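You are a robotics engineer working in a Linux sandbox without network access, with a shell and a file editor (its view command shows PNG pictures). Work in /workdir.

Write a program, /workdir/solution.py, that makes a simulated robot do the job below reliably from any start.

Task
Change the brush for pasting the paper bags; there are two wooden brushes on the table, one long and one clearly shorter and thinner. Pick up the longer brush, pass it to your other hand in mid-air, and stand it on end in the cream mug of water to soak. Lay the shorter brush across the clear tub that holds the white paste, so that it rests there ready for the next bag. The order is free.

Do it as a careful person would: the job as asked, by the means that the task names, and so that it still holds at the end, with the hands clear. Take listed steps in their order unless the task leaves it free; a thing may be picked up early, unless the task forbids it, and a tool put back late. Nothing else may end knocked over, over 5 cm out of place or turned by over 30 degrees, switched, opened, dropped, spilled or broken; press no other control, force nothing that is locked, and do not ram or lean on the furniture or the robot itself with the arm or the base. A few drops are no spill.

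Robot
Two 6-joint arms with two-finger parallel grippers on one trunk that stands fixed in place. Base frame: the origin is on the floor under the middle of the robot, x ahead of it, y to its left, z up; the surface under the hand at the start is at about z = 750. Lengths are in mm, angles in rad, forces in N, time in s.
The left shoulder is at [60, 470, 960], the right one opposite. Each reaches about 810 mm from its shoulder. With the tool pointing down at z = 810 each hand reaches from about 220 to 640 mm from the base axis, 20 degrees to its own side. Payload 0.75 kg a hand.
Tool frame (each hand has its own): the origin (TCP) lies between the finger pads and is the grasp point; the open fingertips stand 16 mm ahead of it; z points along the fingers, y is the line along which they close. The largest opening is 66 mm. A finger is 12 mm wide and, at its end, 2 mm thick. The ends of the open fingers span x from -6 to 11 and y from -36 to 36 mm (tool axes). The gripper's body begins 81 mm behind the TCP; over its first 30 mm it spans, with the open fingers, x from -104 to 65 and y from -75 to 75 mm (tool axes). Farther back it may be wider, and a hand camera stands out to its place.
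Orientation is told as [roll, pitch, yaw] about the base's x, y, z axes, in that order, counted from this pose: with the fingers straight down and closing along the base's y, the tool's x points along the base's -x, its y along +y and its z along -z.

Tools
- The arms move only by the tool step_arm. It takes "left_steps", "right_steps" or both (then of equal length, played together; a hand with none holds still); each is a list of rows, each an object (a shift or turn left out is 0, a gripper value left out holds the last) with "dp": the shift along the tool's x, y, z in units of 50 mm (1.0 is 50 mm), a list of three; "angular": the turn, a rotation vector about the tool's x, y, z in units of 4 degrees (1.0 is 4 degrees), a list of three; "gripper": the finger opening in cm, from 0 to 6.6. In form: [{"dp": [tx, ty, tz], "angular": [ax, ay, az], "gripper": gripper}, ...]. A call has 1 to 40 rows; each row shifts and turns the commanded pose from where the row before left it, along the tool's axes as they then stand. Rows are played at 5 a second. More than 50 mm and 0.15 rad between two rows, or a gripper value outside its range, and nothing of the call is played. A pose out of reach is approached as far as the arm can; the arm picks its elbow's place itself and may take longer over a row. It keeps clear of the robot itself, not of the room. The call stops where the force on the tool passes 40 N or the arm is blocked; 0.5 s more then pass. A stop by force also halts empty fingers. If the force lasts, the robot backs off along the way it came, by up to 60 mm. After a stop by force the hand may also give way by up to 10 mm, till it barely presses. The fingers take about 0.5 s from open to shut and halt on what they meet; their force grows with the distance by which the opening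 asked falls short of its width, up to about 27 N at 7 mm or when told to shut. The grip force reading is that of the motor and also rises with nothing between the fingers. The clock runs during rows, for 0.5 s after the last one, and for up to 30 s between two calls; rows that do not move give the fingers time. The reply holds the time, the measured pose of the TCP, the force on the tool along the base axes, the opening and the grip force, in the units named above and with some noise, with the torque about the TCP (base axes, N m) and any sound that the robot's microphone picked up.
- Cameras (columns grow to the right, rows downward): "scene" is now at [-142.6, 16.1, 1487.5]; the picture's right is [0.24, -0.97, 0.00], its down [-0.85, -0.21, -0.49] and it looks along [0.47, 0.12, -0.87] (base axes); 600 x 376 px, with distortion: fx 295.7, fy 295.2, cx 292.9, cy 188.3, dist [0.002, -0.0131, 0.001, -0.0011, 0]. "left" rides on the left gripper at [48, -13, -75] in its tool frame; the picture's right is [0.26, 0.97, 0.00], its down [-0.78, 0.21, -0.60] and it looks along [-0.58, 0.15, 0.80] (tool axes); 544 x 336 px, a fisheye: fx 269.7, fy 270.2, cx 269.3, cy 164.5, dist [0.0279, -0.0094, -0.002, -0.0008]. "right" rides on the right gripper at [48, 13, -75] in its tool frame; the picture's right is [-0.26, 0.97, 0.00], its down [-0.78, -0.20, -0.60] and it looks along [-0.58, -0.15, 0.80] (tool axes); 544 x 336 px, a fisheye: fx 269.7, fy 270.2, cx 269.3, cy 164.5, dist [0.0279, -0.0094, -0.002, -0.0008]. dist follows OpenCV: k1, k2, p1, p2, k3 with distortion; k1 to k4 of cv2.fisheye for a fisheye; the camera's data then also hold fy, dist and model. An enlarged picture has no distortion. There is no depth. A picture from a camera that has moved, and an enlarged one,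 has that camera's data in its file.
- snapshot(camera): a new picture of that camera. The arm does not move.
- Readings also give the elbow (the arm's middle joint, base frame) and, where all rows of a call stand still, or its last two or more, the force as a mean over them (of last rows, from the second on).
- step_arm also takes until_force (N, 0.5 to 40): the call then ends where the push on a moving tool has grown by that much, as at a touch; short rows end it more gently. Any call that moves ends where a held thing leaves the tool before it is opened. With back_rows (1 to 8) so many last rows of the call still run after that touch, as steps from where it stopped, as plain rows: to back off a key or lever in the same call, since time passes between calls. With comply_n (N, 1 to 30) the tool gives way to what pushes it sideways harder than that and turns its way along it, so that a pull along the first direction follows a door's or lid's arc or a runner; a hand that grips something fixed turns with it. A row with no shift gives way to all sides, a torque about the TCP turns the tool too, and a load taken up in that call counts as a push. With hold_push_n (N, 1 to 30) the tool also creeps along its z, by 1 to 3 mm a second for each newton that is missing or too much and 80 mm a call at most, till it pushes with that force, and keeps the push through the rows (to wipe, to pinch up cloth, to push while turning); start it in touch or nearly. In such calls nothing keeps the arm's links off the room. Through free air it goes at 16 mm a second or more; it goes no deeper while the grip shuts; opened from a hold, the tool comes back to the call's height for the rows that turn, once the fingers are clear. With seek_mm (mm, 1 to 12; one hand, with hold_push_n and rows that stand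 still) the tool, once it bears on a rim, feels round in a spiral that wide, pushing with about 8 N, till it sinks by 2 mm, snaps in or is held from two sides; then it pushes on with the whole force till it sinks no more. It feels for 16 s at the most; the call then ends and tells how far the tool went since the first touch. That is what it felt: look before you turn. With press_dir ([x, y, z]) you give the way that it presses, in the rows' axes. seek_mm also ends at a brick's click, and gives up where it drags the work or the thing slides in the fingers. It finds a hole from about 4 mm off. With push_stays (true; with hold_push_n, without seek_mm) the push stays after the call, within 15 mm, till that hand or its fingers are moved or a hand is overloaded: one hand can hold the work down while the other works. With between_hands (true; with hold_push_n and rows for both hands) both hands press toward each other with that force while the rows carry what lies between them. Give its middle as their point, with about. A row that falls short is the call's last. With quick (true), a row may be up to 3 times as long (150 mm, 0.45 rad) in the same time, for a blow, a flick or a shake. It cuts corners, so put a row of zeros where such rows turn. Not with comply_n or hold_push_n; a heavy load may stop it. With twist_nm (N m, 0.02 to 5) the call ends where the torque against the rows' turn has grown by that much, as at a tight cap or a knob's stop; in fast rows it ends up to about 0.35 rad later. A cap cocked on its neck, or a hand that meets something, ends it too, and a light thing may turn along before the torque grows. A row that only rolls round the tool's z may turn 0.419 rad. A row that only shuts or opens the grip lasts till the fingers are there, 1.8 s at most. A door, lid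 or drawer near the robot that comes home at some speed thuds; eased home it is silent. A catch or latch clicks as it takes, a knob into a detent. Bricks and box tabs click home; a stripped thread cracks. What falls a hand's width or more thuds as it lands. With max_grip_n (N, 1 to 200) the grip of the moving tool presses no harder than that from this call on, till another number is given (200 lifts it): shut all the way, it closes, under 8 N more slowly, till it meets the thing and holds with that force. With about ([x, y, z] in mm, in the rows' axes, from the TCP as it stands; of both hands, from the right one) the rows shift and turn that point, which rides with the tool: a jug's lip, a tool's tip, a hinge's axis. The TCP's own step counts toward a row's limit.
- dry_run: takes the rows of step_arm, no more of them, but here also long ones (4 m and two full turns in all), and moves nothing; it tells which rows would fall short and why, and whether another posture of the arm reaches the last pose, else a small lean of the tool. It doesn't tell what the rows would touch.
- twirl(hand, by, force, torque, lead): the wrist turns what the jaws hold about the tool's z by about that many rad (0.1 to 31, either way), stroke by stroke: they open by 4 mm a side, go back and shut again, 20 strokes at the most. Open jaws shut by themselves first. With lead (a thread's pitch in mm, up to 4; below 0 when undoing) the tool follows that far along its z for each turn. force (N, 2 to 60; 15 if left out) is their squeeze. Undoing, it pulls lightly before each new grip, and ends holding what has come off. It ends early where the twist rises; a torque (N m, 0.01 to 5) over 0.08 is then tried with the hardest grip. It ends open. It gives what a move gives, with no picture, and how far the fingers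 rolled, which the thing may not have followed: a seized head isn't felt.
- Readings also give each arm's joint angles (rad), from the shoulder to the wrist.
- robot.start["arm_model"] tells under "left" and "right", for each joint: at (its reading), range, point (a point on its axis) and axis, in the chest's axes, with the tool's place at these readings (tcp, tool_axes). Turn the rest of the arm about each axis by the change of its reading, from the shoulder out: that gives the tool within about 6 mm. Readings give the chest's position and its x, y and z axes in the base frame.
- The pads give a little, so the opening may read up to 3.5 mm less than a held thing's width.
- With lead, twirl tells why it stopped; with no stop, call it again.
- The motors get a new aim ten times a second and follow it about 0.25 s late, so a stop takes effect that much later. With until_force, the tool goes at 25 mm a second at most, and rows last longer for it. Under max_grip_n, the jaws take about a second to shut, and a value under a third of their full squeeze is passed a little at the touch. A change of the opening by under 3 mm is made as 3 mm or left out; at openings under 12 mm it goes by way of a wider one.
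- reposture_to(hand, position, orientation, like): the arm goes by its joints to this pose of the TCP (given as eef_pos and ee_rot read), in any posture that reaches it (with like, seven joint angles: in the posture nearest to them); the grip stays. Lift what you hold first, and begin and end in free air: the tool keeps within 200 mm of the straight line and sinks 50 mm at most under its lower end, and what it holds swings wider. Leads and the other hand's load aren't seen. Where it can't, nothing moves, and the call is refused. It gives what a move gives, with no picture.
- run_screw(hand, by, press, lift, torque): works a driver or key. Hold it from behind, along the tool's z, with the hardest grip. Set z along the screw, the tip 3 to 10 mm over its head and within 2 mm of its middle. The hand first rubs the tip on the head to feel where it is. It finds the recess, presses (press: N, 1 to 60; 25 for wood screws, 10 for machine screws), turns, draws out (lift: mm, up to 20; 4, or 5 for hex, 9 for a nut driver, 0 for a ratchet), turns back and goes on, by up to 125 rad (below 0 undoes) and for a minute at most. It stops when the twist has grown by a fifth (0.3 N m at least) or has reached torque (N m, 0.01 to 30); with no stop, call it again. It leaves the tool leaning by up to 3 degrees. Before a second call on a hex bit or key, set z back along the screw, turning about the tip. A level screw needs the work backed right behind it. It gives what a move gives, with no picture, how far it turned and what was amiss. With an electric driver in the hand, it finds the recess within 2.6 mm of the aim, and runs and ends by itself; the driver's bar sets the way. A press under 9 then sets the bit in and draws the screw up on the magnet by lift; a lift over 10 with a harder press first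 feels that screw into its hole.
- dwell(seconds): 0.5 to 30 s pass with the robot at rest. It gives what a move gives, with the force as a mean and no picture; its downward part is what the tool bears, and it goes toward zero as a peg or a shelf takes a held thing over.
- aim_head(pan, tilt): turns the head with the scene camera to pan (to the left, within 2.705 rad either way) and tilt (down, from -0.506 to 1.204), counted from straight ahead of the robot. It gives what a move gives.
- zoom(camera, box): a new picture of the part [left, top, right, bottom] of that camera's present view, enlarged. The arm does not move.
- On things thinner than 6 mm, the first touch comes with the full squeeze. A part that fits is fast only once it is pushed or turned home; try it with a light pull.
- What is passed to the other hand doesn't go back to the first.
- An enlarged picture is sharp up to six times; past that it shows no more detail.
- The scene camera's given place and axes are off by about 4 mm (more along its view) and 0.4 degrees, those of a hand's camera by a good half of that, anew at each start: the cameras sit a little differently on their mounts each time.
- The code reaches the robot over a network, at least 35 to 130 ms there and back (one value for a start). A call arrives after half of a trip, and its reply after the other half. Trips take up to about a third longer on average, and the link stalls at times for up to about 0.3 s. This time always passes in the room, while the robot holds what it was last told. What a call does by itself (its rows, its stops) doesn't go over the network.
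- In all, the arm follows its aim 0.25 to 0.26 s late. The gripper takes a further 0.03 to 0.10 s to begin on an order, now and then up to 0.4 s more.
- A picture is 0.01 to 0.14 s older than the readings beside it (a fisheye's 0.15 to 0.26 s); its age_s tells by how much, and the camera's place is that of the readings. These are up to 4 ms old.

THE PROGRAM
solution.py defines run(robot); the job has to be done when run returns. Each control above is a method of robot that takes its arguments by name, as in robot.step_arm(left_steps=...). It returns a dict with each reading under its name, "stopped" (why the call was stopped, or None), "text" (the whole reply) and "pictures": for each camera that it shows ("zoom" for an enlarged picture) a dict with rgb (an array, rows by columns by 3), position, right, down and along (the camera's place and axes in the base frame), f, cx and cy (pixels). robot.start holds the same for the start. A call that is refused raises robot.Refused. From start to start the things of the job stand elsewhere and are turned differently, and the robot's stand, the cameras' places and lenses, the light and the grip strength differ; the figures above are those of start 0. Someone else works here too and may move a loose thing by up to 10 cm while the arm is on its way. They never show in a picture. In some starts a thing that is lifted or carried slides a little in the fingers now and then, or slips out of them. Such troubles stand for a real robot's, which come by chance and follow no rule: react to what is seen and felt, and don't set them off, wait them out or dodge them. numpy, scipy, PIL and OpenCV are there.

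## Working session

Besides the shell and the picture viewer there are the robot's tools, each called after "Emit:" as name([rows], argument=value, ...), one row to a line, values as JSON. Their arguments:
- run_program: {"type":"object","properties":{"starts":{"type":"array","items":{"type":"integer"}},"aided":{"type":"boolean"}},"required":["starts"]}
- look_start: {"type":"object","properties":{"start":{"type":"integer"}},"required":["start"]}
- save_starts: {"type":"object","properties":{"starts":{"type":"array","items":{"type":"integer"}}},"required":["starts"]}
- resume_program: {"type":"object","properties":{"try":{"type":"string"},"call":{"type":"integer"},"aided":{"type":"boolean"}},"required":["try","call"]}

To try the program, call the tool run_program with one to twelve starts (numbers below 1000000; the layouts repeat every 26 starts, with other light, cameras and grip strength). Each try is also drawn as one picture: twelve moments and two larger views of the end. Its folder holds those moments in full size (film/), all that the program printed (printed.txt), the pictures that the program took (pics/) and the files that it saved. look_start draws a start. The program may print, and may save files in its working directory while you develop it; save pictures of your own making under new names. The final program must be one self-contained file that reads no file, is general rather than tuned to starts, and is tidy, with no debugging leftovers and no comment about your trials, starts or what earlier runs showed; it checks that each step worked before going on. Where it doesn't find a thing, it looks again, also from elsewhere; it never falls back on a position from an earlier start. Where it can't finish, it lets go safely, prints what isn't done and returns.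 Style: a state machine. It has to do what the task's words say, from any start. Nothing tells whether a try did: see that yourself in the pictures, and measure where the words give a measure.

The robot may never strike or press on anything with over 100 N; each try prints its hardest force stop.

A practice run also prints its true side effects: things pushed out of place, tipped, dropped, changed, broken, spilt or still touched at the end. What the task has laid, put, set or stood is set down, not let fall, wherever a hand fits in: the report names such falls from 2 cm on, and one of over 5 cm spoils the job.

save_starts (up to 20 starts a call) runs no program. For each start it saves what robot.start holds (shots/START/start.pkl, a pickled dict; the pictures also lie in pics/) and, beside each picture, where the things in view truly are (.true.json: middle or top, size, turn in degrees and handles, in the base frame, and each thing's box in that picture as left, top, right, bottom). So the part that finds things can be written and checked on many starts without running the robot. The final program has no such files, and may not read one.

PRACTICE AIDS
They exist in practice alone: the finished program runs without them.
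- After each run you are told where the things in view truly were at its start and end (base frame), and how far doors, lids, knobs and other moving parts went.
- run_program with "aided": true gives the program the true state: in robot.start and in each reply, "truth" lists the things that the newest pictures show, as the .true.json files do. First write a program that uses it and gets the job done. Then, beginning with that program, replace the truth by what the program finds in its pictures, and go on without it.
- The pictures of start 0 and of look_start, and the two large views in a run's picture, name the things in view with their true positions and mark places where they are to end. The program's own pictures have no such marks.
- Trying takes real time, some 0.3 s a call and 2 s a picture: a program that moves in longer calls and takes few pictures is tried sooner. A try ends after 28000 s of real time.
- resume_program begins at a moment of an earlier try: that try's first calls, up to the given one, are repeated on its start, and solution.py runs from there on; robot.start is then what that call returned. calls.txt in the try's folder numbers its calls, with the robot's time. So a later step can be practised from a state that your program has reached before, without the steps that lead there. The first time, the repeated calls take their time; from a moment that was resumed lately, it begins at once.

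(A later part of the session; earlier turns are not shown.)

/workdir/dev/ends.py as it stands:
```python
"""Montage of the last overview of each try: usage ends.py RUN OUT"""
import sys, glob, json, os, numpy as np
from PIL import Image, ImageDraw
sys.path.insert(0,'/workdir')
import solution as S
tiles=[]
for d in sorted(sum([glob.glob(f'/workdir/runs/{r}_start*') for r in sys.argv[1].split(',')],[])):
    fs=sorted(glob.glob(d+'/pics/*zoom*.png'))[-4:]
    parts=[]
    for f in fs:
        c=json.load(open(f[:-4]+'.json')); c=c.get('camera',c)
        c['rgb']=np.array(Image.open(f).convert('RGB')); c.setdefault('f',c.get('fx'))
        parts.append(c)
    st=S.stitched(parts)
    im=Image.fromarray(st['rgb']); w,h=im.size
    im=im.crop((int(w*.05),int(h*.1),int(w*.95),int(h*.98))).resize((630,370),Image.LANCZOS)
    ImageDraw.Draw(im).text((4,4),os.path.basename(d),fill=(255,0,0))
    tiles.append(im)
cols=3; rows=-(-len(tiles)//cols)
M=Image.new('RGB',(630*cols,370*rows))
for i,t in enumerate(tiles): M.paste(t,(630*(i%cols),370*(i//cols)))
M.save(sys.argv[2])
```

Emit:
run_program(starts=[4022,4023,4024,4025,4026,4027,4028,4029,4039])

```text
start 4022: the program ran to its end; ended at 165 s after 101 calls; force stops 0; side effects: none; picture: runs/063_start4022/film.png
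truly, at the start (base frame, mm): paste brush middle [464.0, 113.0, 811.0], turned 64.0 degrees; mug middle [521.0, -126.0, 797.0], turned -82.0 degrees; narrow brush middle [334.0, -91.0, 755.0], turned 160.0 degrees; paste tub middle [479.0, 114.0, 778.0], turned -81.0 degrees; starch paste middle [474.0, 127.0, 769.0]; bone folder middle [492.0, -239.0, 753.0], turned -18.0 degrees; half-made paper bag middle [418.0, 408.0, 754.0]; card mat middle [425.0, 412.0, 750.0], its own corners [[288.0, 641.0, 750.0], [276.0, 188.0, 750.0], [559.0, 201.0, 750.0], [575.0, 618.0, 750.0]], 100% lying open; paper sheet under the former middle [416.0, 442.0, 751.0], its own corners [[263.0, 668.0, 750.0], [274.0, 199.0, 751.0], [569.0, 239.0, 751.0], [558.0, 660.0, 750.0]], 100% lying open; cardboard former middle [503.0, 409.0, 753.0], turned -90.0 degrees
truly, at the end (base frame, mm): paste brush middle [580.0, -90.0, 898.0], turned -166.0 degrees; mug middle [521.0, -126.0, 797.0], turned -82.0 degrees; narrow brush middle [479.0, 124.0, 810.0], turned -169.0 degrees; paste tub middle [479.0, 114.0, 778.0], turned -81.0 degrees; paper sheet under the former middle [416.0, 442.0, 751.0], its own corners [[263.0, 668.0, 750.0], [274.0, 199.0, 751.0], [569.0, 239.0, 751.0], [558.0, 660.0, 750.0]], 100% lying open; half-made paper bag middle [418.0, 408.0, 754.0]; card mat middle [425.0, 412.0, 750.0], its own corners [[288.0, 641.0, 750.0], [276.0, 188.0, 750.0], [559.0, 201.0, 750.0], [575.0, 618.0, 750.0]], 100% lying open; cardboard former middle [503.0, 409.0, 753.0], turned -90.0 degrees; bone folder middle [492.0, -239.0, 753.0], turned -18.0 degrees
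Done.

start 4023: the program ran to its end; ended at 163 s after 100 calls; force stops 0; side effects: none; picture: runs/063_start4023/film.png
truly, at the start (base frame, mm): paste brush middle [364.0, 163.0, 811.0], turned 64.0 degrees; mug middle [379.0, -80.0, 797.0], turned -177.0 degrees; narrow brush middle [216.0, -20.0, 755.0], turned -78.0 degrees; paste tub middle [379.0, 163.0, 778.0], turned -81.0 degrees; bone folder middle [392.0, -189.0, 753.0], turned -18.0 degrees; starch paste middle [374.0, 177.0, 769.0]; half-made paper bag middle [318.0, 458.0, 754.0]; cardboard former middle [403.0, 459.0, 753.0], turned -90.0 degrees; card mat middle [325.0, 462.0, 750.0], its own corners [[188.0, 691.0, 750.0], [176.0, 238.0, 750.0], [459.0, 251.0, 750.0], [475.0, 668.0, 750.0]], 100% lying open; paper sheet under the former middle [316.0, 492.0, 751.0], its own corners [[163.0, 718.0, 750.0], [174.0, 249.0, 751.0], [469.0, 289.0, 751.0], [458.0, 710.0, 750.0]], 100% lying open; spare blank middle [631.0, -34.0, 751.0], its own corners [[501.0, 178.0, 751.0], [496.0, -242.0, 751.0], [761.0, -245.0, 751.0], [766.0, 175.0, 751.0]], 100% lying open; spare blank middle [633.0, -38.0, 752.0], its own corners [[505.0, 175.0, 752.0], [496.0, -245.0, 752.0], [761.0, -250.0, 752.0], [770.0, 170.0, 752.0]], 100% lying open; spare blank middle [633.0, -35.0, 750.0], its own corners [[506.0, 178.0, 750.0], [496.0, -242.0, 750.0], [761.0, -249.0, 751.0], [771.0, 171.0, 750.0]], 100% lying open; spare blank middle [634.0, -28.0, 751.0], its own corners [[499.0, 181.0, 751.0], [504.0, -239.0, 751.0], [769.0, -237.0, 751.0], [764.0, 183.0, 751.0]], 100% lying open; spare blank middle [637.0, -40.0, 750.0], its own corners [[500.0, 166.0, 750.0], [510.0, -253.0, 750.0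], [775.0, -246.0, 750.0], [764.0, 173.0, 750.0]], 100% lying open; spare blank middle [639.0, -28.0, 751.0], its own corners [[503.0, 180.0, 751.0], [510.0, -240.0, 751.0], [775.0, -236.0, 751.0], [768.0, 184.0, 751.0]], 100% lying open
truly, at the end (base frame, mm): paste brush middle [431.0, -135.0, 903.0], turned 121.0 degrees; mug middle [379.0, -80.0, 797.0], turned -177.0 degrees; narrow brush middle [372.0, 163.0, 810.0], turned 9.0 degrees; paste tub middle [378.0, 164.0, 778.0], turned -81.0 degrees; half-made paper bag middle [318.0, 458.0, 754.0]; card mat middle [325.0, 462.0, 750.0], its own corners [[188.0, 691.0, 750.0], [176.0, 238.0, 750.0], [459.0, 251.0, 750.0], [475.0, 668.0, 750.0]], 100% lying open; paper sheet under the former middle [316.0, 492.0, 751.0], its own corners [[163.0, 718.0, 750.0], [174.0, 249.0, 751.0], [469.0, 289.0, 751.0], [458.0, 710.0, 750.0]], 100% lying open; cardboard former middle [403.0, 459.0, 753.0], turned -90.0 degrees; starch paste middle [376.0, 175.0, 769.0]; bone folder middle [392.0, -189.0, 753.0], turned -18.0 degrees
Done.

start 4024: the program ran to its end; ended at 175 s after 97 calls; force stops 0; side effects: none; picture: runs/063_start4024/film.png
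truly, at the start (base frame, mm): paste brush middle [414.0, 163.0, 811.0], turned 64.0 degrees; mug middle [391.0, -78.0, 797.0], turned -31.0 degrees; narrow brush middle [249.0, 41.0, 755.0], turned 105.0 degrees; paste tub middle [429.0, 163.0, 778.0], turned -81.0 degrees; bone folder middle [442.0, -189.0, 753.0], turned -18.0 degrees; starch paste middle [424.0, 177.0, 769.0]; spare blank middle [681.0, -34.0, 751.0], its own corners [[551.0, 178.0, 751.0], [546.0, -242.0, 751.0], [811.0, -245.0, 751.0], [816.0, 175.0, 751.0]], 100% lying open; spare blank middle [683.0, -38.0, 752.0], its own corners [[555.0, 175.0, 752.0], [546.0, -245.0, 752.0], [811.0, -250.0, 752.0], [820.0, 170.0, 752.0]], 100% lying open; spare blank middle [683.0, -35.0, 750.0], its own corners [[556.0, 178.0, 750.0], [546.0, -242.0, 750.0], [811.0, -249.0, 751.0], [821.0, 171.0, 750.0]], 100% lying open; spare blank middle [684.0, -28.0, 751.0], its own corners [[549.0, 181.0, 751.0], [554.0, -239.0, 751.0], [819.0, -237.0, 751.0], [814.0, 183.0, 751.0]], 100% lying open; spare blank middle [687.0, -40.0, 750.0], its own corners [[550.0, 166.0, 750.0], [560.0, -253.0, 750.0], [825.0, -247.0, 750.0], [814.0, 173.0, 750.0]], 100% lying open; spare blank middle [689.0, -28.0, 751.0], its own corners [[553.0, 180.0, 751.0], [560.0, -240.0, 751.0], [825.0, -236.0, 751.0], [818.0, 184.0, 751.0]], 100% lying open
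truly, at the end (base frame, mm): paste brush middle [430.0, -104.0, 899.0], turned 152.0 degrees; mug middle [391.0, -78.0, 797.0], turned -31.0 degrees; narrow brush middle [405.0, 159.0, 810.0], turned 9.0 degrees; paste tub middle [429.0, 164.0, 778.0], turned -81.0 degrees; half-made paper bag middle [368.0, 458.0, 754.0]; paper sheet under the former middle [366.0, 492.0, 751.0], its own corners [[213.0, 718.0, 750.0], [224.0, 249.0, 751.0], [519.0, 289.0, 751.0], [508.0, 710.0, 750.0]], 100% lying open; card mat middle [375.0, 462.0, 750.0], its own corners [[238.0, 691.0, 750.0], [226.0, 238.0, 750.0], [509.0, 251.0, 750.0], [525.0, 668.0, 750.0]], 100% lying open; cardboard former middle [453.0, 459.0, 753.0], turned -90.0 degrees; starch paste middle [426.0, 175.0, 769.0]; bone folder middle [442.0, -189.0, 753.0], turned -18.0 degrees
Done.

start 4025: the program ran to its end; ended at 197 s after 122 calls; force stops 0; side effects: none; picture: runs/063_start4025/film.png
truly, at the start (base frame, mm): paste brush middle [414.0, 163.0, 811.0], turned 64.0 degrees; mug middle [475.0, -87.0, 797.0], turned -176.0 degrees; narrow brush middle [243.0, 82.0, 755.0], turned 109.0 degrees; paste tub middle [429.0, 164.0, 778.0], turned -81.0 degrees; starch paste middle [424.0, 177.0, 769.0]; bone folder middle [442.0, -189.0, 753.0], turned -18.0 degrees; half-made paper bag middle [368.0, 458.0, 754.0]; card mat middle [375.0, 462.0, 750.0], its own corners [[238.0, 691.0, 750.0], [226.0, 238.0, 750.0], [509.0, 251.0, 750.0], [525.0, 668.0, 750.0]], 100% lying open; cardboard former middle [453.0, 459.0, 753.0], turned -90.0 degrees; paper sheet under the former middle [366.0, 492.0, 751.0], its own corners [[213.0, 718.0, 750.0], [224.0, 249.0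, 751.0], [519.0, 289.0, 751.0], [508.0, 710.0, 750.0]], 100% lying open
truly, at the end (base frame, mm): paste brush middle [555.0, -106.0, 901.0], turned 162.0 degrees; mug middle [475.0, -87.0, 797.0], turned -176.0 degrees; narrow brush middle [417.0, 164.0, 810.0], turned -1.0 degrees; paste tub middle [429.0, 164.0, 778.0], turned -81.0 degrees; half-made paper bag middle [368.0, 458.0, 754.0]; paper sheet under the former middle [366.0, 492.0, 751.0], its own corners [[213.0, 718.0, 750.0], [224.0, 249.0, 751.0], [519.0, 289.0, 751.0], [508.0, 710.0, 750.0]], 100% lying open; card mat middle [375.0, 462.0, 750.0], its own corners [[238.0, 691.0, 750.0], [226.0, 238.0, 750.0], [509.0, 251.0, 750.0], [525.0, 668.0, 750.0]], 100% lying open; cardboard former middle [453.0, 459.0, 753.0], turned -90.0 degrees; starch paste middle [434.0, 160.0, 772.0]
pick_narrow: the left hand's camera does not find the narrow brush
pick_narrow: the narrow brush slipped out of the left hand
Done.

start 4026: the program ran to its end; ended at 144 s after 90 calls; force stops 0; side effects: none; picture: runs/063_start4026/film.png
truly, at the start (base frame, mm): paste brush middle [414.0, 63.0, 811.0], turned 64.0 degrees; mug middle [433.0, -177.0, 797.0], turned -99.0 degrees; narrow brush middle [275.0, -44.0, 755.0], turned -81.0 degrees; paste tub middle [429.0, 63.0, 778.0], turned -81.0 degrees; starch paste middle [424.0, 77.0, 769.0]; half-made paper bag middle [368.0, 358.0, 754.0]; card mat middle [375.0, 362.0, 750.0], its own corners [[238.0, 591.0, 750.0], [226.0, 138.0, 750.0], [509.0, 151.0, 750.0], [525.0, 568.0, 750.0]], 100% lying open; cardboard former middle [453.0, 359.0, 753.0], turned -90.0 degrees; paper sheet under the former middle [366.0, 392.0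, 751.0], its own corners [[213.0, 618.0, 750.0], [224.0, 149.0, 751.0], [519.0, 189.0, 751.0], [508.0, 610.0, 750.0]], 100% lying open; bone folder middle [442.0, -289.0, 753.0], turned -18.0 degrees
truly, at the end (base frame, mm): paste brush middle [496.0, -182.0, 898.0], turned 158.0 degrees; mug middle [433.0, -177.0, 797.0], turned -99.0 degrees; narrow brush middle [424.0, 60.0, 810.0], turned -1.0 degrees; paste tub middle [429.0, 63.0, 778.0], turned -81.0 degrees; paper sheet under the former middle [366.0, 392.0, 751.0], its own corners [[213.0, 618.0, 750.0], [224.0, 149.0, 751.0], [519.0, 189.0, 751.0], [508.0, 610.0, 750.0]], 100% lying open; half-made paper bag middle [368.0, 358.0, 754.0]; card mat middle [375.0, 362.0, 750.0], its own corners [[238.0, 591.0, 750.0], [226.0, 138.0, 750.0], [509.0, 151.0, 750.0], [525.0, 568.0, 750.0]], 100% lying open; cardboard former middle [453.0, 359.0, 753.0], turned -90.0 degrees; bone folder middle [442.0, -289.0, 753.0], turned -18.0 degrees; paper bag middle [475.0, 711.0, 752.0]; paper bag middle [500.0, 750.0, 782.0]; paper bag middle [478.0, 758.0, 775.0]; paper bag middle [479.0, 753.0, 771.0]; paper bag middle [492.0, 755.0, 778.0]; paper bag middle [478.0, 750.0, 768.0]; paper bag middle [473.0, 749.0, 764.0]
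Done.

start 4027: the program ran to its end; ended at 153 s after 94 calls; force stops 0; side effects: none; picture: runs/063_start4027/film.png
truly, at the start (base frame, mm): paste brush middle [414.0, 63.0, 811.0], turned 64.0 degrees; mug middle [420.0, -186.0, 797.0], turned 16.0 degrees; narrow brush middle [269.0, -97.0, 755.0], turned -79.0 degrees; paste tub middle [429.0, 63.0, 778.0], turned -81.0 degrees; starch paste middle [424.0, 77.0, 769.0]; bone folder middle [442.0, -289.0, 753.0], turned -18.0 degrees; half-made paper bag middle [368.0, 358.0, 754.0]; card mat middle [375.0, 362.0, 750.0], its own corners [[238.0, 591.0, 750.0], [226.0, 138.0, 750.0], [509.0, 151.0, 750.0], [525.0, 568.0, 750.0]], 100% lying open; cardboard former middle [453.0, 359.0, 753.0], turned -90.0 degrees; paper sheet under the former middle [366.0, 392.0, 751.0], its own corners [[213.0, 618.0, 750.0], [224.0, 149.0, 751.0], [519.0, 189.0, 751.0], [508.0, 610.0, 750.0]], 100% lying open; spare blank middle [681.0, -134.0, 751.0], its own corners [[551.0, 78.0, 751.0], [546.0, -342.0, 751.0], [811.0, -345.0, 751.0], [816.0, 75.0, 751.0]], 100% lying open; spare blank middle [683.0, -138.0, 752.0], its own corners [[555.0, 75.0, 752.0], [546.0, -345.0, 752.0], [811.0, -350.0, 752.0], [820.0, 70.0, 752.0]], 100% lying open; spare blank middle [683.0, -135.0, 750.0], its own corners [[556.0, 78.0, 750.0], [546.0, -342.0, 750.0], [811.0, -349.0, 751.0], [821.0, 71.0, 750.0]], 100% lying open; spare blank middle [684.0, -128.0, 751.0], its own corners [[549.0, 81.0, 751.0], [554.0, -339.0, 751.0], [819.0, -337.0, 751.0], [814.0, 83.0, 751.0]], 100% lying open; spare blank middle [687.0, -140.0, 750.0], its own corners [[550.0, 66.0, 750.0], [560.0, -353.0, 750.0], [825.0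, -347.0, 750.0], [814.0, 73.0, 750.0]], 100% lying open; spare blank middle [689.0, -128.0, 751.0], its own corners [[553.0, 80.0, 751.0], [560.0, -340.0, 751.0], [825.0, -336.0, 751.0], [818.0, 84.0, 751.0]], 100% lying open
truly, at the end (base frame, mm): paste brush middle [466.0, -206.0, 898.0], turned 165.0 degrees; mug middle [420.0, -186.0, 797.0], turned 16.0 degrees; narrow brush middle [424.0, 60.0, 810.0], turned 8.0 degrees; paste tub middle [429.0, 64.0, 778.0], turned -81.0 degrees; paper sheet under the former middle [366.0, 392.0, 751.0], its own corners [[213.0, 618.0, 750.0], [224.0, 149.0, 751.0], [519.0, 189.0, 751.0], [508.0, 610.0, 750.0]], 100% lying open; half-made paper bag middle [368.0, 358.0, 754.0]; card mat middle [375.0, 362.0, 750.0], its own corners [[238.0, 591.0, 750.0], [226.0, 138.0, 750.0], [509.0, 151.0, 750.0], [525.0, 568.0, 750.0]], 100% lying open; cardboard former middle [453.0, 359.0, 753.0], turned -90.0 degrees; bone folder middle [442.0, -289.0, 753.0], turned -18.0 degrees; paper bag middle [475.0, 711.0, 752.0]; paper bag middle [500.0, 750.0, 782.0]; paper bag middle [478.0, 758.0, 775.0]; paper bag middle [479.0, 753.0, 771.0]; paper bag middle [492.0, 755.0, 778.0]; paper bag middle [478.0, 750.0, 768.0]; paper bag middle [473.0, 749.0, 764.0]
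Done.

start 4028: the program ran to its end; ended at 227 s after 131 calls; force stops 0; side effects: none; picture: runs/063_start4028/film.png
truly, at the start (base frame, mm): paste brush middle [614.0, 163.0, 811.0], turned 64.0 degrees; mug middle [639.0, -74.0, 797.0], turned 169.0 degrees; narrow brush middle [463.0, -25.0, 755.0], turned 58.0 degrees; paste tub middle [629.0, 163.0, 778.0], turned -81.0 degrees; starch paste middle [624.0, 177.0, 769.0]
truly, at the end (base frame, mm): paste brush middle [674.0, -140.0, 901.0], turned 104.0 degrees; mug middle [639.0, -74.0, 797.0], turned 169.0 degrees; narrow brush middle [659.0, 185.0, 810.0], turned -172.0 degrees; paste tub middle [629.0, 164.0, 778.0], turned -81.0 degrees; paper sheet under the former middle [566.0, 492.0, 751.0], its own corners [[413.0, 718.0, 750.0], [424.0, 249.0, 751.0], [719.0, 289.0, 751.0], [708.0, 710.0, 750.0]], 100% lying open; half-made paper bag middle [568.0, 458.0, 754.0]; card mat middle [575.0, 462.0, 750.0], its own corners [[438.0, 691.0, 750.0], [426.0, 238.0, 750.0], [709.0, 251.0, 750.0], [725.0, 668.0, 750.0]], 100% lying open
pick_narrow: the narrow brush is no longer where it was
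Done.

start 4029: the program ran to its end; ended at 144 s after 91 calls; force stops 0; side effects: none; picture: runs/063_start4029/film.png
truly, at the start (base frame, mm): paste brush middle [414.0, 163.0, 811.0], turned 64.0 degrees; mug middle [461.0, -67.0, 797.0], turned -17.0 degrees; narrow brush middle [250.0, 41.0, 755.0], turned -89.0 degrees; paste tub middle [429.0, 164.0, 778.0], turned -81.0 degrees; starch paste middle [424.0, 177.0, 769.0]; half-made paper bag middle [368.0, 458.0, 754.0]; card mat middle [375.0, 462.0, 750.0], its own corners [[238.0, 691.0, 750.0], [226.0, 238.0, 750.0], [509.0, 251.0, 750.0], [525.0, 668.0, 750.0]], 100% lying open; cardboard former middle [453.0, 459.0, 753.0], turned -90.0 degrees; paper sheet under the former middle [366.0, 492.0, 751.0], its own corners [[213.0, 718.0, 750.0], [224.0, 249.0, 751.0], [519.0, 289.0, 751.0], [508.0, 710.0, 750.0]], 100% lying open; bone folder middle [442.0, -189.0, 753.0], turned -18.0 degrees
truly, at the end (base frame, mm): paste brush middle [494.0, -103.0, 898.0], turned 142.0 degrees; mug middle [461.0, -67.0, 797.0], turned -17.0 degrees; narrow brush middle [417.0, 162.0, 810.0], turned 10.0 degrees; paste tub middle [429.0, 164.0, 778.0], turned -81.0 degrees; half-made paper bag middle [368.0, 458.0, 754.0]; paper sheet under the former middle [366.0, 492.0, 751.0], its own corners [[213.0, 718.0, 750.0], [224.0, 249.0, 751.0], [519.0, 289.0, 751.0], [508.0, 710.0, 750.0]], 100% lying open; card mat middle [375.0, 462.0, 750.0], its own corners [[238.0, 691.0, 750.0], [226.0, 238.0, 750.0], [509.0, 251.0, 750.0], [525.0, 668.0, 750.0]], 100% lying open; cardboard former middle [453.0, 459.0, 753.0], turned -90.0 degrees; starch paste middle [423.0, 178.0, 769.0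]
Done.

start 4039: the program ran to its end; ended at 140 s after 87 calls; force stops 0; side effects: none; picture: runs/063_start4039/film.png
truly, at the start (base frame, mm): paste brush middle [408.0, -178.0, 811.0], turned 19.0 degrees; mug middle [258.0, -360.0, 797.0], turned -135.0 degrees; narrow brush middle [257.0, -181.0, 755.0], turned 50.0 degrees; paste tub middle [419.0, -188.0, 778.0], turned -126.0 degrees; bone folder middle [179.0, -446.0, 753.0], turned -63.0 degrees; starch paste middle [425.0, -175.0, 769.0]
truly, at the end (base frame, mm): paste brush middle [308.0, -399.0, 898.0], turned 125.0 degrees; mug middle [258.0, -360.0, 797.0], turned -135.0 degrees; narrow brush middle [415.0, -179.0, 810.0], turned -36.0 degrees; paste tub middle [419.0, -187.0, 778.0], turned -126.0 degrees; spare blank middle [456.0, -509.0, 752.0], its own corners [[516.0, -268.0, 752.0], [213.0, -559.0, 752.0], [397.0, -750.0, 752.0], [700.0, -460.0, 752.0]], 100% lying open; spare blank middle [458.0, -506.0, 751.0], its own corners [[516.0, -264.0, 751.0], [215.0, -557.0, 751.0], [400.0, -747.0, 751.0], [701.0, -454.0, 751.0]], 100% lying open; spare blank middle [458.0, -508.0, 750.0], its own corners [[519.0, -267.0, 750.0], [215.0, -557.0, 750.0], [398.0, -749.0, 751.0], [702.0, -459.0, 750.0]], 100% lying open; spare blank middle [458.0, -514.0, 750.0], its own corners [[506.0, -271.0, 750.0], [217.0, -575.0, 750.0], [409.0, -758.0, 750.0], [699.0, -453.0, 750.0]], 100% lying open; spare blank middle [464.0, -503.0, 751.0], its own corners [[516.0, -261.0, 751.0], [222.0, -561.0, 751.0], [412.0, -746.0, 751.0], [706.0, -446.0, 751.0]], 100% lying open; spare blank middle [468.0, -507.0, 751.0], its own corners [[518.0, -264.0, 751.0], [226.0, -566.0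, 751.0], [417.0, -750.0, 751.0], [709.0, -448.0, 751.0]], 100% lying open; bone folder middle [179.0, -446.0, 753.0], turned -63.0 degrees; starch paste middle [425.0, -175.0, 769.0]
Done.
```

```bash
cd /workdir && md5sum solution.py solution_final_v5.py && python3 dev/ends.py 063 dev/ends063.png 2>/dev/null; ls runs | tail -2
```

```text
e94d9fb409eb895686ef027dc5930887  solution.py
e94d9fb409eb895686ef027dc5930887  solution_final_v5.py
063_start4029
063_start4039
```

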